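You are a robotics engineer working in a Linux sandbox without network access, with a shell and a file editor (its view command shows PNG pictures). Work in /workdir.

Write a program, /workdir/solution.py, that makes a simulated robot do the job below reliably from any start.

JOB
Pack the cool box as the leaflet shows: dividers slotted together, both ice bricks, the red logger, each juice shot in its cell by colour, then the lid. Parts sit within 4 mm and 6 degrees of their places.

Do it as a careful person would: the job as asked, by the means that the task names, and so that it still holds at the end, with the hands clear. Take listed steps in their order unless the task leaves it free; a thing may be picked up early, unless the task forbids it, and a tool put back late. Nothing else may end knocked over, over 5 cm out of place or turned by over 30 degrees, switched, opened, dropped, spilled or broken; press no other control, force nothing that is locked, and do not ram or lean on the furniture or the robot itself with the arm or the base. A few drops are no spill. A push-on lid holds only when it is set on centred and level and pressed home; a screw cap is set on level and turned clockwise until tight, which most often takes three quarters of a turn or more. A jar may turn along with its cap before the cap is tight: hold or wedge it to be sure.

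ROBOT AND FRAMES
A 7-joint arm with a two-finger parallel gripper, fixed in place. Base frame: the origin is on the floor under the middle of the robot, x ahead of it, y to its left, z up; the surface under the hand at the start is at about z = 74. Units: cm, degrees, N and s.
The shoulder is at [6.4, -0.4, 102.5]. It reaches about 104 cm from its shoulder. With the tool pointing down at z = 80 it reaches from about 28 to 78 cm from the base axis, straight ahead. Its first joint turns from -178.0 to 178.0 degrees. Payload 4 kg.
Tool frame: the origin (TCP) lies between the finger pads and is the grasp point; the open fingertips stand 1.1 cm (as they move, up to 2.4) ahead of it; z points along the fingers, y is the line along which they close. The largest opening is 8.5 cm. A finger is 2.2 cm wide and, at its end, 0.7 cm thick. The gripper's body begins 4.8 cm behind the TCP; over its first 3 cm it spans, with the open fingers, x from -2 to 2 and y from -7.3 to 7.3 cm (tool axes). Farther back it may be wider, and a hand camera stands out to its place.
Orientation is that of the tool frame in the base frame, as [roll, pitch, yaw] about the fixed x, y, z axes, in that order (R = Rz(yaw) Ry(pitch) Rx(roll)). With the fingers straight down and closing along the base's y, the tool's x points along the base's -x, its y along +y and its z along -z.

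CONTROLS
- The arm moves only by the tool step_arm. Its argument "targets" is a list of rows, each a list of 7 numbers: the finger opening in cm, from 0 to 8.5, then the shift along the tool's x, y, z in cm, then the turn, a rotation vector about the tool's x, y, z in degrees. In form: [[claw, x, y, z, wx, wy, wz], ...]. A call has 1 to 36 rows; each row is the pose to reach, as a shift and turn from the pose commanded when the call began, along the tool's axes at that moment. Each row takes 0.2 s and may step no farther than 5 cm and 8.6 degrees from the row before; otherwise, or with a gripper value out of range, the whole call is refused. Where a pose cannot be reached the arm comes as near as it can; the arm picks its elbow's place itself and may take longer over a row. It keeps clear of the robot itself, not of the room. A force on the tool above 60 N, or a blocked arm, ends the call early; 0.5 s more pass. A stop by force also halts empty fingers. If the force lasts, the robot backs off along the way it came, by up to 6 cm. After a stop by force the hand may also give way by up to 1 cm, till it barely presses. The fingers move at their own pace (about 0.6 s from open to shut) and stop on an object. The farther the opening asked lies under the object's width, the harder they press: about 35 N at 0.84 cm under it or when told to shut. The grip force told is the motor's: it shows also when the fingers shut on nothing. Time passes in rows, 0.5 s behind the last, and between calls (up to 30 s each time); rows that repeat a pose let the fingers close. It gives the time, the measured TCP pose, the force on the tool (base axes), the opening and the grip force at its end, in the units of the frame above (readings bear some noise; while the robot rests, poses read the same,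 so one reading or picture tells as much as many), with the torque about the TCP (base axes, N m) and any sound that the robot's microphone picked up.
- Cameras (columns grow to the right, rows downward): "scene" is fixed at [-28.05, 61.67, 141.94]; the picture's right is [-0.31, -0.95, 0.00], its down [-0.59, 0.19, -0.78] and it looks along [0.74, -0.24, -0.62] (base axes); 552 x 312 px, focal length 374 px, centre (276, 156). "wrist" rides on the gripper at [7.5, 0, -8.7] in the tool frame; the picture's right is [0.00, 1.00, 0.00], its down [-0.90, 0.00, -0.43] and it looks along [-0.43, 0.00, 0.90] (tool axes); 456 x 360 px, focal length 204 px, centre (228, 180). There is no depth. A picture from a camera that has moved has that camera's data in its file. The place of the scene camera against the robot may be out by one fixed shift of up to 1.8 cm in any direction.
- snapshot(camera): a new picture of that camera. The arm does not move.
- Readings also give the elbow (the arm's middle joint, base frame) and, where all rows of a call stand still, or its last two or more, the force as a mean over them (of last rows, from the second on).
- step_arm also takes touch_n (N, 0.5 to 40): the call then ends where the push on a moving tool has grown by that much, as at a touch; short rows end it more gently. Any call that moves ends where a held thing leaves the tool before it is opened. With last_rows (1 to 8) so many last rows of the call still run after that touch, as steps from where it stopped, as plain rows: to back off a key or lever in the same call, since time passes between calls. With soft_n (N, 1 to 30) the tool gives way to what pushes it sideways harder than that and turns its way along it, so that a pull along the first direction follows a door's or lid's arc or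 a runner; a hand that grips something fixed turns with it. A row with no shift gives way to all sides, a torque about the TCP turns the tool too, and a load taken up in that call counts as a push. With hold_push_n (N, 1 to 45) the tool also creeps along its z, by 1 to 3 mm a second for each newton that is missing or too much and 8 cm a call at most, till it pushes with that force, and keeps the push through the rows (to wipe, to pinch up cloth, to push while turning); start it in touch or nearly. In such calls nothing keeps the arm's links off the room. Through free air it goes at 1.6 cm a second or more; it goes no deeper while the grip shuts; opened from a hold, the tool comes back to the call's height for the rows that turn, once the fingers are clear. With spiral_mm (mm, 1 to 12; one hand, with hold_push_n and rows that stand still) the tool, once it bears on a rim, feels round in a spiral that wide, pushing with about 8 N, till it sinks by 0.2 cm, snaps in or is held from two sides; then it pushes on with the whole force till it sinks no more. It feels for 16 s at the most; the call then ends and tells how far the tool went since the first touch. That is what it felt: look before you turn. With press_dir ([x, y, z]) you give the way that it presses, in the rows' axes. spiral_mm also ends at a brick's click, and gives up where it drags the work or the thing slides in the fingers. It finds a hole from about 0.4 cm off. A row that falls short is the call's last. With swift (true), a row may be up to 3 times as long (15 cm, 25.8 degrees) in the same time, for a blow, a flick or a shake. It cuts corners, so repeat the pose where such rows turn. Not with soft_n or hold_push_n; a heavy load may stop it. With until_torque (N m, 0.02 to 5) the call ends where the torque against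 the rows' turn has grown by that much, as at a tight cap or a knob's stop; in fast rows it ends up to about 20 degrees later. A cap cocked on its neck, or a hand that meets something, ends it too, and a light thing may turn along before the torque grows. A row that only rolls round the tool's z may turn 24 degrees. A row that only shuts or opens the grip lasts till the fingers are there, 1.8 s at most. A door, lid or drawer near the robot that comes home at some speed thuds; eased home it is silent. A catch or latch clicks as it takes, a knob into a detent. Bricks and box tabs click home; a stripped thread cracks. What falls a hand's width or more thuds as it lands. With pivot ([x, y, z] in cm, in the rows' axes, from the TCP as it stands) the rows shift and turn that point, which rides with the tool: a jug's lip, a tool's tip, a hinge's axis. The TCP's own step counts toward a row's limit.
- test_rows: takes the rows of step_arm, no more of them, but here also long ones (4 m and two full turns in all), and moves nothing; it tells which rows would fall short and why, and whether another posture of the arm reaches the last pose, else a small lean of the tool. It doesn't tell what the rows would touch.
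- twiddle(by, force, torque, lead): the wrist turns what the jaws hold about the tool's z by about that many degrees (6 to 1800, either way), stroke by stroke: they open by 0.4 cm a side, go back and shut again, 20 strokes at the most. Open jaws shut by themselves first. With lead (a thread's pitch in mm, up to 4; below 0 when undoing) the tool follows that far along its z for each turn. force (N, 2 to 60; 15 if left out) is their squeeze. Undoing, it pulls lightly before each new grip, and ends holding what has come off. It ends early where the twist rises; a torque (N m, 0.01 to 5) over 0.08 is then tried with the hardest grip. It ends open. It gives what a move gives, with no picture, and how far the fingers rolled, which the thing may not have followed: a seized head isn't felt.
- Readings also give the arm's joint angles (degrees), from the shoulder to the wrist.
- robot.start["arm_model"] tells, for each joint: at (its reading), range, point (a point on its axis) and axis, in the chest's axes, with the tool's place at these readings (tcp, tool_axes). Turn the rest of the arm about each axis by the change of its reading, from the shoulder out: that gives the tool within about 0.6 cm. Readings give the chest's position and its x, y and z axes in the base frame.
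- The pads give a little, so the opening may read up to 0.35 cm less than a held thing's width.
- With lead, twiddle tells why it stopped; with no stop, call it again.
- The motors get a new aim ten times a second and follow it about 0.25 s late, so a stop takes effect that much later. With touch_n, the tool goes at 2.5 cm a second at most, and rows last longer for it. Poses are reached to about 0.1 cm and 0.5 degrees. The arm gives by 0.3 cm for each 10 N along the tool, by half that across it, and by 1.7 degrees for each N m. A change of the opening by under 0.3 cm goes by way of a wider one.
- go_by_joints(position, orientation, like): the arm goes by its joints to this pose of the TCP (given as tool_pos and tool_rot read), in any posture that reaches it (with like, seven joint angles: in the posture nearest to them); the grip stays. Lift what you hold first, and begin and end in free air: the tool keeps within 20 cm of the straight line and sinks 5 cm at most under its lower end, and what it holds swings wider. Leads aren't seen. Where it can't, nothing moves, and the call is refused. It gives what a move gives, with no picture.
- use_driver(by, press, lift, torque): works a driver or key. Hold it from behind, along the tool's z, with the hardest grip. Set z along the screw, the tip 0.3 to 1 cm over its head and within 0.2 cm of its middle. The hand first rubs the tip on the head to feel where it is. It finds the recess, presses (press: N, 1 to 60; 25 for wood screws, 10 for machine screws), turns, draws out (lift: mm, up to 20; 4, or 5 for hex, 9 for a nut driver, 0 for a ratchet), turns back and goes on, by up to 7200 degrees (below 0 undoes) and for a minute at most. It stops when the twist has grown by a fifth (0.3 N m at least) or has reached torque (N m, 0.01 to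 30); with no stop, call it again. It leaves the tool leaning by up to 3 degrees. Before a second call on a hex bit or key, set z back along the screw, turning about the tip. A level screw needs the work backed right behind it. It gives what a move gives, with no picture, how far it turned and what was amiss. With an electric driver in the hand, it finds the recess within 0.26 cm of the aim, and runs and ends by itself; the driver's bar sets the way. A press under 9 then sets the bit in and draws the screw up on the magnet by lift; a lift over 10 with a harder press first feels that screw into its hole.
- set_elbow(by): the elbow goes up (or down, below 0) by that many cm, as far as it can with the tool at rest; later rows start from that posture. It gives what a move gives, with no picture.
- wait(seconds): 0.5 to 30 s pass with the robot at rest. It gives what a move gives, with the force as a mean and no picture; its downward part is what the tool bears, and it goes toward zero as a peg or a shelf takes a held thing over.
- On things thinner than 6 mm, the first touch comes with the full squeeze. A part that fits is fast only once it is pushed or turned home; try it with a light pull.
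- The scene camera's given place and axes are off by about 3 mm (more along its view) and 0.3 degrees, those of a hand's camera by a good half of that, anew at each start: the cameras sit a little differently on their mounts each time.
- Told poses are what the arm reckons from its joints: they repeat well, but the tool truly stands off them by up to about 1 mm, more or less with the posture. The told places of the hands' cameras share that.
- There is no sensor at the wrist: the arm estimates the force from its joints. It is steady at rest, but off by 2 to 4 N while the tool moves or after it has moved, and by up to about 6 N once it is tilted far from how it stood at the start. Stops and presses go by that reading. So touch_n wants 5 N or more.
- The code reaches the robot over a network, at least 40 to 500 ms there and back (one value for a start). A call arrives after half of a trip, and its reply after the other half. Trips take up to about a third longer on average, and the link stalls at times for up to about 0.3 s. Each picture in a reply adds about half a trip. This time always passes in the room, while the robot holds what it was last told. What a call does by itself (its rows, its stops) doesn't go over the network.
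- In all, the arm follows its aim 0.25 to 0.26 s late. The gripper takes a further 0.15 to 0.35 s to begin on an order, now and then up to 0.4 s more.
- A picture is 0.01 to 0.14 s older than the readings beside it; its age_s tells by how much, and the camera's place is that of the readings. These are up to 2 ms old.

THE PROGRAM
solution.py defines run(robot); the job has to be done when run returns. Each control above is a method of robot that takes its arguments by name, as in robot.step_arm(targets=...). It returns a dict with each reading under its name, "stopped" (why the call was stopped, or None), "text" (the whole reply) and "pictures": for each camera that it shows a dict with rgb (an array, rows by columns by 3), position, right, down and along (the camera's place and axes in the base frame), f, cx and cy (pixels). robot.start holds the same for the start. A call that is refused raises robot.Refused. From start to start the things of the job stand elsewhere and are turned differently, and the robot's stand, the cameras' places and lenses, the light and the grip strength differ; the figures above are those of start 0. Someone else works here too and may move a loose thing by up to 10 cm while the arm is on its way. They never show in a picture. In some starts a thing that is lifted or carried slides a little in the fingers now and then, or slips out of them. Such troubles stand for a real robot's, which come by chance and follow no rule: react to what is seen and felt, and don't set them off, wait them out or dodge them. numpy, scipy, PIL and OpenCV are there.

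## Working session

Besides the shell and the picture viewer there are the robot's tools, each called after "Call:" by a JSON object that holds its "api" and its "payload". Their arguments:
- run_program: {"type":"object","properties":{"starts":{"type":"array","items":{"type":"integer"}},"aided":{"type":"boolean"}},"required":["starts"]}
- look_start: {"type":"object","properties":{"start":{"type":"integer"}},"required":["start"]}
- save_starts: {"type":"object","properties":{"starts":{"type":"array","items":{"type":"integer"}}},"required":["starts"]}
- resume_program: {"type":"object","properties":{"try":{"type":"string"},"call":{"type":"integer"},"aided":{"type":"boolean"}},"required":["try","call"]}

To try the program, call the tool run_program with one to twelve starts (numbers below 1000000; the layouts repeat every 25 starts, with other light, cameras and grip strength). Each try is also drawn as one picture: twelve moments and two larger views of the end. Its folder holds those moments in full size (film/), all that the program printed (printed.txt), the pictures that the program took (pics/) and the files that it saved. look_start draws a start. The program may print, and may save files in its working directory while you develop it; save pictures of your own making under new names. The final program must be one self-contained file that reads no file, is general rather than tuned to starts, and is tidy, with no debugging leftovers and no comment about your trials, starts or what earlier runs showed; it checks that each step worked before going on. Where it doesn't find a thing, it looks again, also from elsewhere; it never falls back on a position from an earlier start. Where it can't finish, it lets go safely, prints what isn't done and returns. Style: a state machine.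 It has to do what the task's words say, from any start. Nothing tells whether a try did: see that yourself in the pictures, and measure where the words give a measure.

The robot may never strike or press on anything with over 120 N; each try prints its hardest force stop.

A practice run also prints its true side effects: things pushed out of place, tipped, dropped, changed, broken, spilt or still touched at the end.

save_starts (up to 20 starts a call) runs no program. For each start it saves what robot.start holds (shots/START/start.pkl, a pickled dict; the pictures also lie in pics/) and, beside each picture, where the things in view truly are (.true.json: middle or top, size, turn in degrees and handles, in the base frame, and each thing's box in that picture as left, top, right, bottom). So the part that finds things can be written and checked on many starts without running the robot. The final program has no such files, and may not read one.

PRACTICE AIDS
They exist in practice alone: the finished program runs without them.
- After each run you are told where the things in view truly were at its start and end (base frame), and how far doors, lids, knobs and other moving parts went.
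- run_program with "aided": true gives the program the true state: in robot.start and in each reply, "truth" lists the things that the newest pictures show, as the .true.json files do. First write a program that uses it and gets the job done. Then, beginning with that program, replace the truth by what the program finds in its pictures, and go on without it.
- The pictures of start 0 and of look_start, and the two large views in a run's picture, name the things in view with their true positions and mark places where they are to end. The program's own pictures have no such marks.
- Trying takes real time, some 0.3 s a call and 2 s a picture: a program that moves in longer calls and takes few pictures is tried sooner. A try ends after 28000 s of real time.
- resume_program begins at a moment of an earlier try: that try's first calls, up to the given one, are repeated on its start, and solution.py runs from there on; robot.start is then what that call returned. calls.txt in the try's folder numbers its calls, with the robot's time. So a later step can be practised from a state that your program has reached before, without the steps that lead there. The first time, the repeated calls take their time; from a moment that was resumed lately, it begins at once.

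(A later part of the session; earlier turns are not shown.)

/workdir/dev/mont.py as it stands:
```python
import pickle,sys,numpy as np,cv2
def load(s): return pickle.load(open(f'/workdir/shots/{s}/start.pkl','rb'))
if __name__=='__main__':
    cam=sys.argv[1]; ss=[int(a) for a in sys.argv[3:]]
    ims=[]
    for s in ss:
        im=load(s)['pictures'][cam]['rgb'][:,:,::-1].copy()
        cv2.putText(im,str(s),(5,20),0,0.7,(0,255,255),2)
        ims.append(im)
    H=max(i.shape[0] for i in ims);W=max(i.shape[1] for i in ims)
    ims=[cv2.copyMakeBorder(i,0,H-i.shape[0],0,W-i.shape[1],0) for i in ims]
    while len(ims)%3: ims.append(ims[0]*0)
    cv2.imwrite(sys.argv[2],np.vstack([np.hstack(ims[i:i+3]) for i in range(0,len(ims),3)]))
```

```bash
cd /workdir && python3 dev/mont.py scene view/m_scene2.png 12 13 14 15 16 17 18 19 20 21 22 23 24; python3 - <<'E'
import json,pickle
for s in range(25):
    d=pickle.load(open(f'shots/{s}/start.pkl','rb'))
    th={}
    L=[]
    for c in ('scene','wrist'):
        for t in json.load(open(f'shots/{s}/pics/000_{c}.true.json'))['things']:
            k=(t['name'],tuple(t['centre']))
            if k not in th: th[k]=t
    print('START',s,d['tool_pos'],d['tool_rot'],'cam',d['pictures']['scene']['position'],d['pictures']['scene']['f'],d['pictures']['wrist']['f'], d['pictures']['wrist']['rgb'].shape, d['chest position'])
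    print('   '+' | '.join(f"{''.join(w[0] for w in t['name'].split())} {t['centre'][0]},{t['centre'][1]},{t['foot_top_z'][0]} {t['yaw']:.0f}" for t in th.values()))
sizes=set()
for s in range(25):
    for t in json.load(open(f'shots/{s}/pics/000_scene.true.json'))['things']:
        sizes.add((t['name'],tuple(t['size']),tuple(sorted(t.keys()))))
for x in sorted(sizes): print(x)
E
```

```text
START 0 [32.96, 32.02, 108.05] [179.9, -0.1, 179.8] cam [-28.05  61.67 141.94] 374.2 204.1 (360, 456, 3) [0.0, -0.01, 102.49]
   wcb 47.2,42.0,74.0 -114 | wfl 40.3,75.5,74.0 -53 | lcd 24.7,59.9,74.8 -38 | scd 18.0,60.7,74.8 -38 | scd 27.0,53.6,74.8 -38 | scd 15.8,57.8,74.8 -38 | rtl 27.8,47.4,74.8 32 | bib 70.7,28.0,74.4 -45 | bib 75.0,32.2,74.4 -45 | ojs 63.5,24.7,74.4 -45 | gjs 54.4,23.6,74.4 -8 | gjs 67.5,20.8,74.4 29 | ojs 66.3,11.7,74.4 66 | pjs 58.4,19.7,74.4 103 | ojs 62.4,15.7,74.4 140 | ojs 59.5,28.7,74.4 177
START 1 [36.02, 34.02, 102.05] [180.0, 0.0, 179.9] cam [ 69.43 -68.16 210.61] 428.6 204.1 (360, 456, 3) [-0.02, -0.01, 102.48]
   wcb 38.8,47.9,74.0 -128 | wfl 31.3,80.3,74.0 36 | lcd 17.8,67.1,74.8 -39 | scd 11.2,68.0,74.8 -39 | scd 20.0,60.7,74.8 -39 | scd 8.9,65.2,74.8 -39 | rtl 16.4,58.6,74.8 75 | bib 63.6,35.1,74.4 -45 | bib 67.9,39.3,74.4 -45 | ojs 56.4,31.8,74.4 -45 | gjs 45.8,30.4,74.4 32 | gjs 60.4,27.9,74.4 29 | ojs 59.3,18.8,74.4 66 | pjs 46.8,20.8,74.0 83 | ojs 55.3,22.8,74.4 140 | ojs 52.5,35.8,74.4 177
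START 2 [22.55, 30.1, 111.07] [180.0, 0.0, 180.0] cam [100.51  -9.44 146.81] 373.9 204.1 (360, 456, 3) [-0.01, 0.01, 102.5]
   wcb 51.4,51.3,74.0 48 | wfl 39.2,77.0,74.0 85 | lcd 24.8,65.8,74.8 -45 | scd 18.2,67.3,74.8 -45 | scd 26.3,59.3,74.8 -45 | scd 15.7,64.8,74.8 -45 | rtl 29.1,51.6,74.0 -136 | bib 70.7,35.1,74.4 -45 | bib 75.0,39.3,74.4 -45 | ojs 63.5,31.8,74.4 -45 | gjs 44.0,32.4,74.0 -84 | gjs 67.5,27.9,74.4 29 | ojs 56.3,18.5,74.0 72 | pjs 58.4,26.7,74.4 103 | ojs 62.4,22.8,74.4 140 | ojs 59.5,35.8,74.4 177
START 3 [24.52, 28.6, 112.26] [-180.0, 0.0, 179.9] cam [-22.01  84.65 151.94] 341.7 204.1 (360, 456, 3) [0.01, 0.02, 102.47]
   wcb 51.0,49.6,74.0 40 | wfl 38.4,77.7,74.0 -169 | lcd 21.2,63.9,74.8 -45 | scd 14.6,65.3,74.8 -45 | scd 22.7,57.3,74.8 -45 | scd 12.1,62.7,74.8 -45 | rtl 29.8,47.5,74.0 147 | bib 67.2,31.5,74.4 -45 | bib 71.4,35.8,74.4 -45 | ojs 60.0,28.3,74.4 -45 | gjs 47.9,19.7,74.0 -70 | gjs 63.9,24.3,74.4 29 | ojs 65.2,9.1,74.0 -41 | pjs 54.9,23.2,74.4 103 | ojs 58.8,19.2,74.4 140 | ojs 56.0,32.2,74.4 177
START 4 [27.52, 41.1, 103.52] [180.0, 0.0, 179.9] cam [ 80.71 -54.58 177.2 ] 428.6 204.1 (360, 456, 3) [0.0, -0.0, 102.49]
   wcb 47.5,49.1,74.0 144 | wfl 29.9,70.3,74.0 -51 | lcd 17.7,58.8,74.8 -45 | scd 11.2,60.2,74.8 -45 | scd 19.2,52.2,74.8 -45 | scd 8.6,57.7,74.8 -45 | rtl 27.6,44.3,74.0 -58 | bib 63.6,28.0,74.4 -45 | bib 67.9,32.2,74.4 -45 | ojs 56.4,24.7,74.4 -45 | gjs 47.4,23.6,74.4 -8 | gjs 59.5,19.8,74.4 -122 | ojs 54.4,6.5,74.0 -69 | pjs 39.6,26.7,74.0 -100 | ojs 55.3,15.7,74.4 140 | ojs 52.5,28.7,74.4 177
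START 5 [43.57, 14.66, 109.41] [180.0, 0.0, -180.0] cam [ -1.97  53.07 172.32] 275.7 204.1 (360, 456, 3) [-0.01, 0.01, 102.48]
   wcb 48.8,43.1,74.0 -129 | wfl 39.5,69.7,74.0 50 | lcd 24.8,58.8,74.8 -45 | scd 18.2,60.2,74.8 -45 | scd 26.3,52.2,74.8 -45 | scd 15.7,57.7,74.8 -45 | rtl 34.1,46.7,74.0 -102 | bib 70.7,28.0,74.4 -45 | bib 75.0,32.2,74.4 -45 | ojs 63.5,24.7,74.4 -45 | gjs 54.4,23.6,74.4 -8 | gjs 67.5,20.8,74.4 29 | ojs 75.3,6.2,74.0 -61 | pjs 58.4,19.7,74.4 103 | ojs 54.9,12.7,74.0 98 | ojs 59.5,28.7,74.4 177
START 6 [44.91, 30.66, 103.81] [179.9, 0.1, -180.0] cam [ 80.79 -38.5  147.14] 336.0 204.1 (360, 456, 3) [-0.01, 0.01, 102.48]
   wcb 50.4,42.2,74.0 42 | wfl 37.2,69.9,74.0 79 | lcd 20.7,54.3,74.8 -52 | scd 14.4,56.6,74.8 -52 | scd 21.4,47.6,74.8 -52 | rtl 28.0,34.3,74.0 -15 | bib 67.2,24.5,74.4 -45 | bib 71.4,28.7,74.4 -45 | ojs 60.0,21.2,74.4 -45 | gjs 52.0,20.2,74.4 -120 | gjs 63.9,17.3,74.4 29 | ojs 75.0,1.7,74.0 -147 | pjs 48.2,12.7,74.0 -163 | ojs 55.3,5.2,74.0 87 | ojs 56.0,25.2,74.4 177 | pjs 75.6,10.6,74.0 159
START 7 [38.83, 24.58, 112.56] [179.9, 0.0, 180.0] cam [ 72.96 -40.68 149.45] 341.8 204.1 (360, 456, 3) [-0.02, -0.01, 102.49]
   wcb 50.4,42.0,74.0 51 | wfl 34.1,65.0,74.0 147 | lcd 21.1,56.3,74.8 -40 | scd 14.4,57.2,74.8 -40 | scd 23.2,49.9,74.8 -40 | scd 12.1,54.5,74.8 -40 | rtl 34.4,34.4,74.0 -174 | bib 66.1,24.2,74.4 -46 | bib 70.4,28.3,74.4 -46 | ojs 58.9,21.0,74.4 -46 | gjs 49.8,20.0,74.4 -9 | gjs 64.4,14.0,74.4 -52 | ojs 77.8,3.3,74.0 -37 | pjs 53.7,16.0,74.4 102 | ojs 57.6,12.0,74.4 139 | ojs 55.0,25.0,74.4 176
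START 8 [35.04, 28.9, 111.86] [180.0, 0.0, -180.0] cam [ 57.54 -70.25 185.36] 428.6 204.1 (360, 456, 3) [-0.0, -0.0, 102.48]
   wcb 57.3,42.9,74.0 28 | wfl 40.4,61.6,74.0 54 | lcd 22.9,51.0,74.8 -48 | scd 16.4,52.9,74.8 -48 | scd 24.0,44.4,74.8 -48 | scd 13.7,50.5,74.8 -48 | rtl 32.9,35.2,74.0 93 | bib 70.7,20.9,74.4 -45 | bib 75.0,25.2,74.4 -45 | ojs 63.5,17.7,74.4 -45 | gjs 54.4,16.5,74.4 -8 | gjs 66.6,8.9,74.4 2 | ojs 77.9,-5.1,74.0 -6 | pjs 58.4,12.6,74.4 103 | ojs 57.7,2.8,74.0 -52 | ojs 60.2,23.1,74.4 -108
START 9 [27.79, 36.66, 107.54] [180.0, 0.0, 180.0] cam [ 60.75 -28.15 164.21] 392.9 204.1 (360, 456, 3) [-0.01, 0.01, 102.49]
   wcb 54.9,46.6,74.0 49 | wfl 39.4,69.1,74.0 -51 | lcd 23.3,58.0,74.8 -44 | scd 16.7,59.3,74.8 -44 | scd 24.9,51.4,74.8 -44 | scd 14.2,56.7,74.8 -44 | rtl 34.2,41.8,74.0 95 | bib 70.7,28.0,74.4 -45 | bib 75.0,32.2,74.4 -45 | ojs 66.1,25.7,74.4 63 | gjs 50.8,17.5,74.0 8 | gjs 68.2,18.2,74.4 -37 | ojs 65.3,10.4,74.4 114 | pjs 58.4,19.7,74.4 103 | ojs 60.0,6.5,74.0 16 | ojs 59.5,28.7,74.4 177
START 10 [51.12, -2.74, 101.83] [180.0, 0.1, 180.0] cam [ 90.53 -24.5  146.58] 373.6 204.1 (360, 456, 3) [-0.0, 0.01, 102.48]
   wcb 57.7,50.0,74.0 35 | wfl 45.7,75.1,74.0 117 | lcd 28.3,60.1,74.8 -48 | scd 21.8,62.0,74.8 -48 | scd 29.4,53.5,74.8 -48 | scd 19.1,59.6,74.8 -48 | rtl 40.5,39.2,74.0 -55 | bib 74.2,31.5,74.4 -45 | bib 78.5,35.8,74.4 -45 | ojs 67.0,28.3,74.4 -45 | gjs 48.1,34.5,74.0 -59 | gjs 71.0,24.3,74.4 29 | ojs 71.2,14.9,74.4 -160 | pjs 54.6,19.8,74.0 -121 | ojs 61.2,13.5,74.0 -164 | ojs 63.1,32.2,74.4 177
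START 11 [18.04, 33.02, 110.04] [-180.0, 0.0, 180.0] cam [ 60.75 -34.93 159.43] 338.0 204.1 (360, 456, 3) [0.0, -0.0, 102.49]
   wcb 55.5,39.3,74.0 45 | wfl 38.2,65.9,74.0 58 | lcd 28.0,50.4,74.8 -39 | scd 21.3,51.2,74.8 -39 | scd 30.2,44.0,74.8 -39 | scd 19.1,48.4,74.8 -39 | rtl 32.1,29.6,74.0 116 | bib 70.7,20.9,74.4 -45 | bib 75.0,25.2,74.4 -45 | ojs 63.5,17.7,74.4 -45 | gjs 40.3,23.3,74.0 -61 | gjs 67.5,13.7,74.4 29 | ojs 60.4,-0.1,74.0 6 | pjs 58.4,12.6,74.4 103 | ojs 63.4,7.0,74.4 -156 | ojs 59.4,22.5,74.4 17
START 12 [46.53, 6.54, 103.79] [-179.9, 0.2, 179.9] cam [-28.91  31.11 159.1 ] 366.5 204.1 (360, 456, 3) [-0.01, 0.01, 102.5]
   wcb 48.4,37.5,74.0 45 | wfl 36.6,59.5,74.0 149 | lcd 17.5,50.7,74.8 -34 | scd 10.8,50.9,74.8 -34 | scd 20.3,44.6,74.8 -34 | scd 8.8,47.9,74.8 -34 | rtl 30.3,33.5,74.0 -14 | bib 63.6,20.9,74.4 -45 | bib 67.9,25.2,74.4 -45 | ojs 56.4,17.7,74.4 -45 | gjs 48.6,19.1,74.4 -115 | gjs 60.4,13.7,74.4 29 | ojs 61.5,-4.6,74.0 -120 | pjs 45.3,7.4,74.0 -154 | ojs 52.1,1.5,74.0 29 | ojs 53.5,24.4,74.4 131
START 13 [47.22, 9.58, 108.15] [180.0, 0.0, -180.0] cam [ 84.96 -30.35 202.98] 390.2 204.1 (360, 456, 3) [-0.0, -0.01, 102.47]
   wcb 53.4,51.4,74.0 54 | wfl 37.3,72.9,74.0 -3 | lcd 20.1,62.1,74.8 -42 | scd 13.4,63.3,74.8 -42 | scd 21.9,55.6,74.8 -42 | scd 11.0,60.6,74.8 -42 | rtl 35.6,42.5,74.0 39 | bib 66.8,30.5,74.4 -45 | bib 71.0,34.8,74.4 -45 | ojs 59.6,27.2,74.4 -45 | gjs 50.6,26.0,74.4 -8 | gjs 63.6,23.3,74.4 29 | ojs 77.3,8.0,74.0 135 | pjs 54.6,22.1,74.4 103 | ojs 61.7,16.0,74.4 -59 | ojs 55.6,31.1,74.4 177
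START 14 [45.86, 19.3, 105.0] [-180.0, 0.1, 179.9] cam [ 81.59  -6.44 172.74] 278.5 204.1 (360, 456, 3) [-0.01, -0.01, 102.49]
   wcb 58.4,50.4,74.0 46 | wfl 38.0,67.6,74.0 152 | lcd 22.7,57.7,74.8 -41 | scd 16.0,58.7,74.8 -41 | scd 24.7,51.3,74.8 -41 | rtl 41.8,40.9,74.0 82 | bib 71.2,27.8,74.4 -44 | bib 75.4,32.1,74.4 -44 | ojs 64.1,24.4,74.4 -44 | gjs 45.7,27.5,74.0 90 | gjs 68.1,20.5,74.4 30 | ojs 76.9,9.9,74.0 -134 | pjs 59.1,19.2,74.4 104 | ojs 55.5,13.6,74.0 -130 | ojs 60.0,28.3,74.4 178 | pjs 72.1,16.6,74.4 -145
START 15 [36.48, 27.96, 104.91] [180.0, 0.0, -180.0] cam [ 59.11 -40.91 156.94] 336.9 204.1 (360, 456, 3) [-0.01, -0.01, 102.47]
   wcb 50.0,35.3,74.0 44 | wfl 40.6,59.6,74.0 -143 | lcd 21.9,48.2,74.8 -45 | scd 15.3,49.6,74.8 -45 | scd 23.4,41.6,74.8 -45 | scd 12.8,47.1,74.8 -45 | rtl 17.1,36.0,74.0 -115 | bib 67.2,17.4,74.4 -45 | bib 71.4,21.6,74.4 -45 | ojs 60.0,14.1,74.4 -45 | gjs 46.7,6.4,74.0 106 | gjs 63.9,10.2,74.4 29 | ojs 65.1,-4.3,74.0 35 | pjs 54.9,9.1,74.4 103 | ojs 58.8,5.1,74.4 140 | ojs 56.0,18.1,74.4 177
START 16 [35.75, 28.9, 111.28] [180.0, 0.0, -180.0] cam [-15.92  61.32 170.32] 325.5 204.1 (360, 456, 3) [-0.01, -0.0, 102.47]
   wcb 44.4,55.3,74.0 48 | wfl 27.6,83.0,74.0 30 | lcd 13.9,68.2,74.8 -42 | scd 7.3,69.3,74.8 -42 | scd 15.8,61.7,74.8 -42 | scd 4.9,66.7,74.8 -42 | rtl 28.1,46.9,74.0 -167 | bib 60.1,38.6,74.4 -45 | bib 64.3,42.9,74.4 -45 | ojs 52.9,35.4,74.4 -45 | gjs 43.8,34.2,74.4 -8 | gjs 60.5,31.5,74.4 -105 | ojs 63.6,15.7,74.0 74 | pjs 47.8,30.3,74.4 103 | ojs 51.8,26.3,74.4 140 | ojs 49.7,41.6,74.4 -141
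START 17 [49.45, 4.61, 102.04] [179.9, 0.0, 180.0] cam [-17.98  65.   161.55] 380.0 204.1 (360, 456, 3) [-0.01, -0.01, 102.49]
   wcb 58.9,46.8,74.0 60 | wfl 40.5,68.1,74.0 -122 | lcd 28.8,52.4,74.8 -41 | scd 22.1,53.5,74.8 -41 | scd 30.7,46.0,74.8 -41 | scd 19.8,50.7,74.8 -41 | rtl 44.4,36.7,74.0 95 | bib 74.2,24.5,74.4 -45 | bib 78.5,28.7,74.4 -45 | ojs 67.0,21.2,74.4 -45 | gjs 42.3,30.3,74.0 -27 | gjs 71.0,17.3,74.4 29 | ojs 62.9,3.8,74.0 33 | pjs 59.7,17.3,74.4 -120 | ojs 58.6,9.7,74.0 87 | ojs 63.1,25.2,74.4 177
START 18 [19.62, 40.27, 107.26] [179.9, 0.0, -180.0] cam [ 49.41 -34.79 154.87] 365.7 204.1 (360, 456, 3) [0.01, -0.0, 102.48]
   wcb 39.4,40.8,74.0 133 | wfl 30.3,69.7,74.0 -43 | lcd 17.8,60.0,74.8 -46 | scd 11.2,61.6,74.8 -46 | scd 19.2,53.5,74.8 -46 | scd 8.7,59.1,74.8 -46 | rtl 13.5,46.8,74.0 150 | bib 63.6,28.0,74.4 -45 | bib 67.9,32.2,74.4 -45 | ojs 56.4,24.7,74.4 -45 | gjs 47.4,23.6,74.4 -8 | gjs 60.4,20.8,74.4 29 | ojs 55.3,5.2,74.0 99 | pjs 51.3,19.7,74.4 103 | ojs 47.7,12.6,74.0 -63 | ojs 52.5,28.7,74.4 177
START 19 [45.55, 17.41, 106.37] [-180.0, 0.0, -180.0] cam [-22.15  50.77 155.3 ] 359.6 204.1 (360, 456, 3) [0.01, 0.0, 102.47]
   wcb 54.7,37.7,74.0 47 | wfl 38.2,61.4,74.0 40 | lcd 23.7,51.7,74.8 -43 | scd 17.1,53.0,74.8 -43 | scd 25.4,45.2,74.8 -43 | scd 14.6,50.4,74.8 -43 | rtl 33.8,37.2,74.0 -38 | bib 70.7,20.9,74.4 -45 | bib 75.0,25.2,74.4 -45 | ojs 63.5,17.7,74.4 -45 | gjs 54.4,16.5,74.4 -8 | gjs 69.4,11.7,74.4 -135 | ojs 69.5,-3.8,74.0 -133 | pjs 59.8,11.2,74.4 -94 | ojs 60.5,0.0,74.0 -14 | ojs 59.5,21.6,74.4 177
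START 20 [19.29, 32.34, 111.96] [-180.0, 0.0, 179.9] cam [ 91.12 -41.48 147.03] 360.4 204.1 (360, 456, 3) [0.0, 0.02, 102.48]
   wcb 60.2,45.6,74.0 38 | wfl 42.7,63.7,74.0 -37 | lcd 28.1,54.0,74.8 -57 | scd 22.0,56.8,74.8 -57 | scd 28.2,47.2,74.8 -57 | scd 19.0,54.9,74.8 -57 | rtl 41.9,37.9,74.0 -163 | bib 74.5,24.4,74.4 -44 | bib 78.6,28.7,74.4 -44 | ojs 67.3,21.1,74.4 -44 | gjs 58.2,19.8,74.4 -7 | gjs 71.3,17.2,74.4 30 | ojs 75.1,0.3,74.0 140 | pjs 62.3,15.9,74.4 104 | ojs 66.3,12.0,74.4 141 | ojs 64.3,27.8,74.4 -129
START 21 [37.55, 0.8, 112.37] [-179.9, -0.1, 179.9] cam [ 29.37 -70.18 156.26] 385.0 204.1 (360, 456, 3) [0.01, -0.01, 102.48]
   wcb 58.4,4.2,74.0 -10 | wfl 67.8,31.3,74.0 -82 | lcd 46.6,27.8,74.8 -91 | scd 43.1,33.6,74.8 -91 | scd 42.9,22.2,74.8 -91 | scd 39.5,33.7,74.8 -91 | rtl 40.2,23.0,74.8 75 | bib 59.8,-20.2,74.4 -90 | bib 65.8,-20.2,74.4 -90 | ojs 52.4,-17.4,74.4 -90 | gjs 40.0,-0.3,74.0 -160 | gjs 52.4,-23.0,74.4 -16 | ojs 40.3,-33.7,74.0 -17 | pjs 45.2,-17.4,74.4 58 | ojs 46.1,-25.1,74.4 -40 | ojs 53.0,-10.5,74.4 -102
START 22 [44.77, 30.77, 105.37] [-180.0, 0.0, 180.0] cam [-56.71  87.22 229.14] 428.6 204.1 (360, 456, 3) [0.02, 0.0, 102.48]
   wcb 40.8,48.5,74.0 -131 | wfl 30.8,74.6,74.0 -148 | lcd 12.9,62.4,74.8 -44 | scd 6.3,63.8,74.8 -44 | scd 14.5,55.9,74.8 -44 | scd 3.8,61.2,74.8 -44 | rtl 21.8,49.7,74.0 -50 | bib 60.1,31.5,74.4 -45 | bib 64.3,35.8,74.4 -45 | ojs 52.9,28.3,74.4 -45 | gjs 42.3,26.6,74.4 71 | gjs 56.9,24.3,74.4 29 | ojs 63.8,11.6,74.0 -114 | pjs 46.5,13.9,74.0 145 | ojs 51.8,19.2,74.4 140 | ojs 48.2,32.5,74.4 46
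START 23 [45.81, 4.21, 103.96] [180.0, 0.0, -180.0] cam [ 81.94 -27.8  153.86] 347.2 204.1 (360, 456, 3) [0.01, 0.0, 102.49]
   wcb 46.2,44.1,74.0 51 | wfl 31.0,67.3,74.0 88 | lcd 13.8,55.8,74.8 -49 | scd 4.7,55.5,74.8 -49 | rtl 23.8,42.5,74.0 -50 | bib 60.1,24.5,74.4 -45 | bib 64.3,28.7,74.4 -45 | ojs 52.9,21.2,74.4 -45 | gjs 40.9,12.1,74.0 44 | gjs 56.9,17.3,74.4 29 | ojs 60.3,5.0,74.0 -127 | pjs 47.8,16.1,74.4 103 | ojs 45.4,7.4,74.0 129 | ojs 48.9,25.2,74.4 177 | pjs 63.2,14.1,74.4 65 | gct 56.7,21.1,74.0 -45
START 24 [15.49, 34.29, 109.06] [179.9, 0.0, 179.9] cam [ 77.84 -15.91 163.5 ] 315.9 204.1 (360, 456, 3) [-0.01, -0.01, 102.46]
   wcb 46.2,43.4,74.0 44 | wfl 32.4,66.5,74.0 121 | lcd 16.2,53.2,74.8 -65 | scd 10.6,56.8,74.8 -65 | scd 15.4,46.5,74.8 -65 | scd 7.3,55.3,74.8 -65 | rtl 33.0,34.4,74.0 172 | bib 60.1,24.5,74.4 -45 | bib 64.3,28.7,74.4 -45 | ojs 52.9,21.2,74.4 -45 | gjs 32.7,22.7,74.0 -14 | gjs 56.9,17.3,74.4 29 | ojs 67.4,6.4,74.0 -128 | pjs 46.6,14.6,74.4 -142 | ojs 46.5,6.4,74.0 -143 | ojs 48.9,25.2,74.4 177
('blue ice brick', (16.8, 2.0, 8.8), ('box', 'centre', 'foot_top_z', 'name', 'size', 'tilt', 'yaw'))
('green juice shot', (3.8, 3.8, 8.5), ('box', 'centre', 'foot_top_z', 'name', 'size', 'tilt', 'yaw'))
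('grey cold tray', (23.6, 28.0, 1.6), ('box', 'centre', 'foot_top_z', 'name', 'size', 'tilt', 'yaw'))
('long card divider', (17.4, 0.3, 6.2), ('box', 'centre', 'foot_top_z', 'name', 'size', 'tilt', 'yaw'))
('orange juice shot', (3.8, 3.8, 8.5), ('box', 'centre', 'foot_top_z', 'name', 'size', 'tilt', 'yaw'))
('purple juice shot', (3.8, 3.8, 8.5), ('box', 'centre', 'foot_top_z', 'name', 'size', 'tilt', 'yaw'))
('red temperature logger', (3.4, 1.6, 8.2), ('box', 'centre', 'foot_top_z', 'name', 'size', 'tilt', 'yaw'))
('short card divider', (8.5, 0.3, 6.2), ('box', 'centre', 'foot_top_z', 'name', 'size', 'tilt', 'yaw'))
('short card divider', (8.5, 0.3, 6.2), ('centre', 'foot_top_z', 'name', 'size', 'tilt', 'yaw'))
('white cool box', (23.4, 17.2, 11.4), ('box', 'centre', 'foot_top_z', 'name', 'size', 'tilt', 'yaw'))
('white foam lid', (23.4, 17.2, 4.3), ('box', 'centre', 'foot_top_z', 'name', 'size', 'tilt', 'yaw'))
```

View /workdir/view/m_scene2.png

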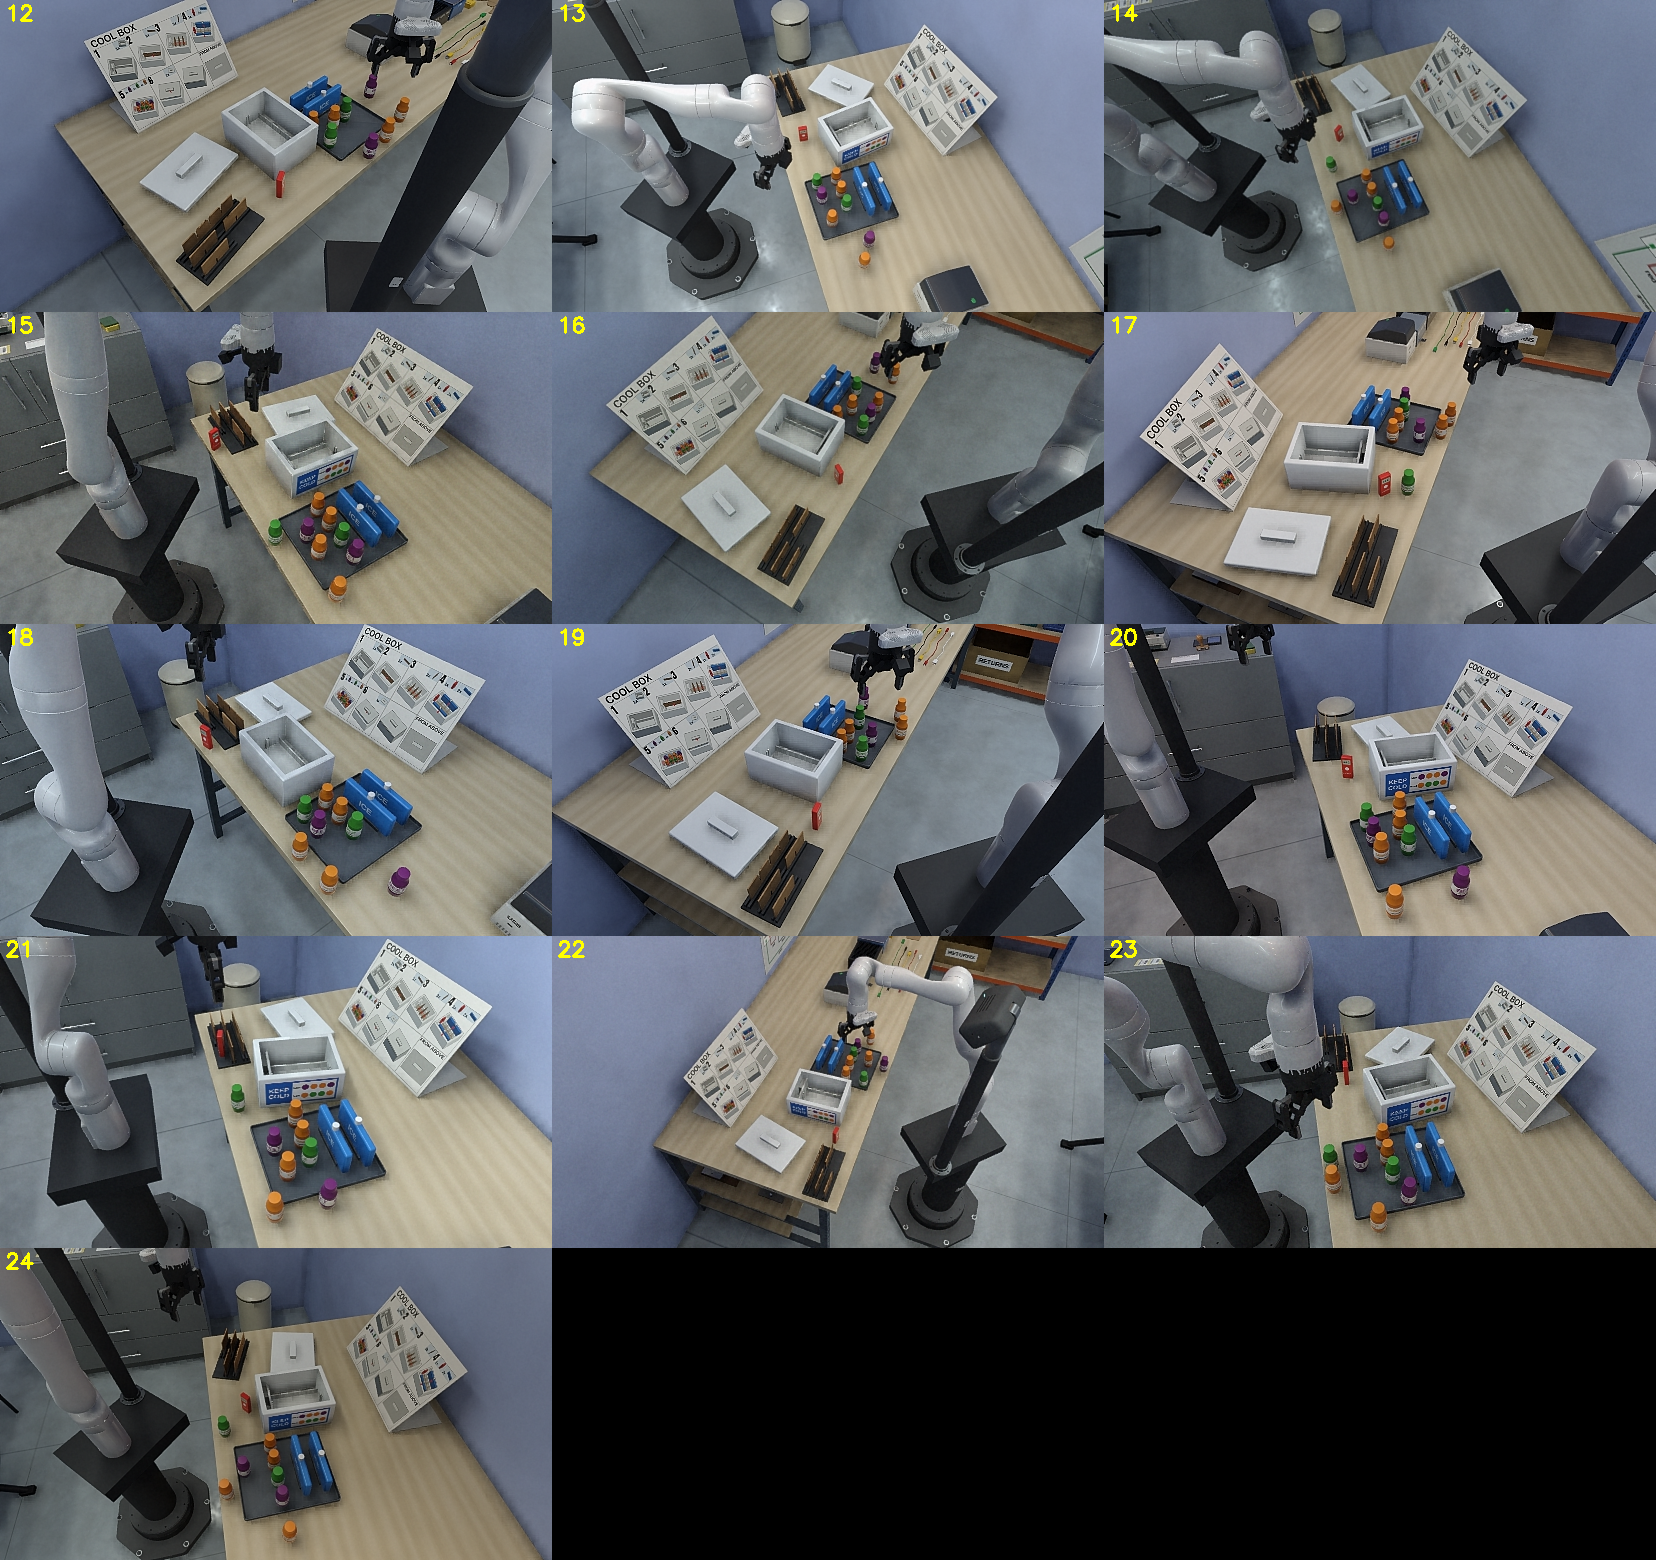

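```bash
cd /workdir && cat > dev/base.py <<'E'
import numpy as np, cv2, pickle, os, time
from scipy.spatial.transform import Rotation as Rot
def pose_of(r):
    return np.array(r['tool_pos'],float), Rot.from_euler('xyz',r['tool_rot'],degrees=True).as_matrix()
def down(yaw,tilt=0.0):
    """tool x points along base direction yaw; tilt>0 swings z toward -x (camera looks more level)"""
    c,s=np.cos(np.radians(yaw)),np.sin(np.radians(yaw))
    R=np.array([[c,s,0],[s,-c,0],[0,0,-1.]])
    return R@Rot.from_euler('y',-tilt,degrees=True).as_matrix()
class Arm:
    def __init__(s,robot):
        s.robot=robot; s.r=robot.start; s.p,s.R=pose_of(s.r); s.g=8.5; s.n=0
    def rows(s,p,R,g,step=4.5,ang=8.0):
        d=s.R.T@(np.array(p)-s.p); w=Rot.from_matrix(s.R.T@R).as_rotvec(degrees=True)
        n=int(max(1,np.ceil(np.linalg.norm(d)/step),np.ceil(np.linalg.norm(w)/ang)))
        return [[g,*(d*k/n),*(w*k/n)] for k in range(1,n+1)]
    def go(s,p,R=None,g=None,step=4.5,ang=8.0,**kw):
        R=s.R if R is None else R; g=s.g if g is None else g
        rows=s.rows(p,R,g,step,ang)[:36]
        s.r=s.robot.step_arm(targets=[[float(v) for v in r] for r in rows],**kw)
        s.g=g
        if s.r['stopped']:
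            print('STOP',s.r['stopped']); s.p,s.R=pose_of(s.r)
        else:
            l=np.array(rows[-1]); s.p=s.p+s.R@l[1:4]; s.R=s.R@Rot.from_rotvec(l[4:],degrees=True).as_matrix()
        print('go',np.round(p,2),'->',s.r['tool_pos'],s.r['tool_rot'],s.r['force'],s.r['grip_width'],s.r['joint angles'],list(s.r['pictures']))
        return s.r
    def snap(s,name,cam='wrist'):
        r=s.robot.snapshot(camera=cam)
        pickle.dump(r,open(f'{name}.pkl','wb'))
        return r
    def cam_at(s,c,yaw,tilt):
        R=down(yaw,tilt); return s.go(np.array(c)-R@np.array([7.5,0,-8.7]),R)
E
cat dev/base.py > solution.py; cat >> solution.py <<'E'
def run(robot):
    print(os.getcwd(), os.listdir('.'), os.path.exists('/workdir/dev/base.py'), os.cpu_count())
    a=Arm(robot)
    print(robot.start.get('truth'))
    a.go([47.2,42,108],down(225))
    print(a.r['text'])
    r=a.snap('a0'); print(r['text'], r.keys())
    a.cam_at([47.2,42,112],225,-20); a.snap('a1')
    a.cam_at([47.2,42,102],246,-20); a.snap('a2')
    a.cam_at([56,52,108],225,30); a.snap('a3')
    a.go([40,50,108],down(225))
    a.cam_at([17,52,105],232,0); a.snap('a4')
    a.cam_at([35,68,108],232,0); a.snap('a5')
    a.cam_at([55,15,108],225,0); a.snap('a6')
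E
```

```text
(no output)
```

Call:
{"api": "run_program", "payload": {"starts": [0], "aided": true}}

```text
start 0: the program ran to its end; ended at 22 s after 15 calls; force stops 0; side effects: none; picture: runs/004_start0/film.png
truly, at the start (base frame, cm): white cool box middle [47.2, 42.0, 79.7], turned -114.0 degrees; white foam lid middle [40.3, 75.5, 76.1], turned -53.0 degrees; long card divider middle [24.7, 59.9, 77.9], turned -38.0 degrees; short card divider middle [18.0, 60.7, 77.9], turned -38.0 degrees; short card divider middle [27.0, 53.6, 77.9], turned -38.0 degrees; short card divider middle [15.8, 57.8, 77.9], turned -38.0 degrees; red temperature logger middle [27.8, 47.4, 78.9], turned 32.0 degrees; blue ice brick middle [70.7, 28.0, 78.8], turned -45.0 degrees; blue ice brick middle [75.0, 32.2, 78.8], turned -45.0 degrees; orange juice shot middle [63.5, 24.7, 78.6], turned -45.0 degrees; green juice shot middle [54.4, 23.6, 78.6], turned -8.0 degrees; green juice shot middle [67.5, 20.8, 78.6], turned 29.0 degrees; orange juice shot middle [66.3, 11.7, 78.6], turned 66.0 degrees; purple juice shot middle [58.4, 19.7, 78.6], turned 103.0 degrees; orange juice shot middle [62.4, 15.7, 78.6], turned 140.0 degrees; orange juice shot middle [59.5, 28.7, 78.6], turned 177.0 degrees
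truly, at the end (base frame, cm): white cool box middle [47.2, 42.0, 79.7], turned -114.0 degrees; white foam lid middle [40.3, 75.5, 76.1], turned -53.0 degrees; long card divider middle [24.7, 59.9, 77.9], turned -38.0 degrees; short card divider middle [18.0, 60.7, 77.9], turned -38.0 degrees; short card divider middle [27.0, 53.6, 77.9], turned -38.0 degrees; short card divider middle [15.8, 57.8, 77.9], turned -38.0 degrees; red temperature logger middle [27.8, 47.4, 78.9], turned 32.0 degrees; blue ice brick middle [70.7, 28.0, 78.8], turned -45.0 degrees; blue ice brick middle [75.0, 32.2, 78.8], turned -45.0 degrees; orange juice shot middle [63.5, 24.7, 78.6], turned -45.0 degrees; green juice shot middle [54.4, 23.6, 78.6], turned -8.0 degrees; green juice shot middle [67.5, 20.8, 78.6], turned 29.0 degrees; orange juice shot middle [66.3, 11.7, 78.6], turned 66.0 degrees; purple juice shot middle [58.4, 19.7, 78.6], turned 103.0 degrees; orange juice shot middle [62.4, 15.7, 78.6], turned 140.0 degrees; orange juice shot middle [59.5, 28.7, 78.6], turned 177.0 degrees
3.8, 8.5], 'yaw': -45.0, 'tilt': 0, 'foot_top_z': [74.4, 82.9]}, {'name': 'green juice shot', 'centre': [54.4, 23.6, 78.6], 'size': [3.8, 3.8, 8.5], 'yaw': -8.0, 'tilt': 0, 'foot_top_z': [74.4, 82.9]}, {'name': 'green juice shot', 'centre': [67.5, 20.8, 78.6], 'size': [3.8, 3.8, 8.5], 'yaw': 29.0, 'tilt': 0, 'foot_top_z': [74.4, 82.9]}, {'name': 'orange juice shot', 'centre': [66.3, 11.7, 78.6], 'size': [3.8, 3.8, 8.5], 'yaw': 66.0, 'tilt': 0, 'foot_top_z': [74.4, 82.9]}, {'name': 'purple juice shot', 'centre': [58.4, 19.7, 78.6], 'size': [3.8, 3.8, 8.5], 'yaw': 103.0, 'tilt': 0, 'foot_top_z': [74.4, 82.9]}, {'name': 'orange juice shot', 'centre': [62.4, 15.7, 78.6], 'size': [3.8, 3.8, 8.5], 'yaw':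 140.0, 'tilt': 0, 'foot_top_z': [74.4, 82.9]}, {'name': 'orange juice shot', 'centre': [59.5, 28.7, 78.6], 'size': [3.8, 3.8, 8.5], 'yaw': 177.0, 'tilt': 0, 'foot_top_z': [74.4, 82.9]}]
go [ 47.2  42.  108. ] -> [47.23, 42.04, 108.0] [179.9, -0.3, -135.0] [-0.8, -0.8, 0.3] 8.51 [41.2, 42.5, -12.7, 38.5, 8.5, 99.9, 175.7] []
t: 1.8
tool_pos: [47.23, 42.04, 108.0]
tool_rot: [179.9, -0.3, -135.0]
force: [-0.8, -0.8, 0.3]
ft_torque: [0.21, -0.31, 0.11]
grip_width: 8.51
finger_force: 0.1
joint angles: [41.2, 42.5, -12.7, 38.5, 8.5, 99.9, 175.7]
elbow: [27.71, 18.19, 133.6]
joints allow a turn about the tool's z of: [360.0, 0.0]
chest position: [0.0, -0.01, 102.49]
chest axes: [[1.0, 0.0, 0.0], [0.0, 1.0, 0.0], [0.0, 0.0, 1.0]]
taken dict_keys(['stopped', 'text', 'taken', 'truth', 'pictures'])
go [ 50.08  44.88 101.26] -> [48.34, 43.1, 104.89] [179.8, -8.5, -134.8] [-1.1, -0.6, 1.3] 8.51 [42.2, 57.9, -27.1, 14.5, 23.2, 117.3, 175.7] []
go [48.86 45.72 91.26] -> [48.52, 45.31, 95.01] [-175.9, -9.2, -115.1] [-1.2, -1.2, 1.5] 8.51 [35.8, 72.1, -93.0, 33.8, 85.6, 115.9, 175.3] []
go [ 63.67  59.67 104.22] -> [61.3, 57.19, 111.7] [179.9, 41.4, -135.2] [-1.4, -1.5, 1.1] 8.51 [25.1, 62.4, -94.9, 46.1, 92.9, 75.9, 150.5] []
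go [ 40  50 108] -> [37.42, 47.36, 110.76] [179.8, 11.8, -135.0] [-1.4, -0.4, 0.0] 8.51 [27.1, 50.8, -92.2, 59.2, 64.6, 102.3, 134.0] []
go [21.62 57.91 96.3 ] -> [20.77, 56.99, 97.83] [-178.7, 11.4, -128.0] [-0.9, -0.8, 0.5] 8.51 [46.5, 58.6, -84.2, 71.4, 69.4, 91.3, 114.8] []
go [39.62 73.91 99.3 ] -> [32.65, 67.31, 103.1] [-178.8, 11.6, -128.0] [-1.0, -0.6, -0.5] 8.51 [70.1, 65.8, -72.6, 2.1, 77.0, 103.1, 161.2] []
go [60.3 20.3 99.3] -> [53.57, 14.21, 98.22] [179.7, 11.9, -134.8] [-1.6, -1.3, 0.5] 8.51 [-29.3, 61.4, -100.6, 91.2, 64.9, 87.5, 158.6] []
```

```bash
cd /workdir && ls -R runs/004_start0 | head -60; head -c 600 runs/004_start0/printed.txt; echo; cat runs/004_start0/calls.txt | cut -c1-200; cat > dev/mt.py <<'E'
import sys,cv2,numpy as np,pickle
# usage: mt.py out scale cols files...
out=sys.argv[1]; sc=float(sys.argv[2]); cols=int(sys.argv[3]); ims=[]
for f in sys.argv[4:]:
    if f.endswith('.pkl'):
        d=pickle.load(open(f,'rb')); d=d.get('pictures',d); im=(list(d.values())[0] if 'rgb' not in d else d)['rgb'][:,:,::-1].copy()
    else: im=cv2.imread(f)
    im=cv2.resize(im,None,fx=sc,fy=sc,interpolation=cv2.INTER_CUBIC if sc>1 else cv2.INTER_AREA)
    cv2.putText(im,f.split('/')[-1][:-4],(5,15),0,0.5,(0,255,255),1); ims.append(im)
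H=max(i.shape[0] for i in ims);W=max(i.shape[1] for i in ims)
ims=[cv2.copyMakeBorder(i,0,H-i.shape[0],0,W-i.shape[1],0) for i in ims]
while len(ims)%cols: ims.append(ims[0]*0)
cv2.imwrite(out,np.vstack([np.hstack(ims[i:i+cols]) for i in range(0,len(ims),cols)]))
E
python3 dev/mt.py view/a.png 1.3 3 runs/004_start0/a[1-6].pkl
```

```text
runs/004_start0:
a0.pkl
a1.pkl
a2.pkl
a3.pkl
a4.pkl
a5.pkl
a6.pkl
calls.txt
film
film.png
pics
printed.txt
solution.py

runs/004_start0/film:
00_0s.png
01_0s.png
02_6s.png
03_6s.png
04_11s.png
05_11s.png
06_16s.png
07_16s.png
08_21s.png
09_21s.png
10_22s.png
11_22s.png

runs/004_start0/pics:
000_scene.json
000_scene.png
000_wrist.json
000_wrist.png
002_wrist.json
002_wrist.png
004_wrist.json
004_wrist.png
007_wrist.json
007_wrist.png
009_wrist.json
009_wrist.png
013_wrist.json
013_wrist.png
016_wrist.json
016_wrist.png
018_wrist.json
018_wrist.png
/workdir/runs/004_start0 ['.link', 'solution.py', 'printed.txt', 'pics'] True 2
[{'name': 'white cool box', 'centre': [47.2, 42.0, 79.7], 'size': [23.4, 17.2, 11.4], 'yaw': -114.0, 'tilt': 0, 'foot_top_z': [74.0, 85.4]}, {'name': 'white foam lid', 'centre': [40.3, 75.5, 76.1], 'size': [23.4, 17.2, 4.3], 'yaw': -53.0, 'tilt': 0, 'foot_top_z': [74.0, 78.3]}, {'name': 'long card divider', 'centre': [24.7, 59.9, 77.9], 'size': [17.4, 0.3, 6.2], 'yaw': -38.0, 'tilt': 0, 'foot_top_z': [74.8, 81.0]}, {'name': 'short card divider', 'centre': [18.0, 60.7, 77.9], 'size': [8.5, 0.3, 6.2], 'yaw': -38.0, '
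1 1.8 s step_arm
2 2.0 s snapshot
3 3.4 s step_arm
4 3.6 s snapshot
5 5.6 s step_arm
6 5.8 s snapshot
7 8.7 s step_arm
8 8.8 s snapshot
9 10.9 s step_arm
10 13.5 s step_arm
11 13.7 s snapshot
12 16.4 s step_arm
13 16.5 s snapshot
14 21.3 s step_arm
15 21.5 s snapshot
```

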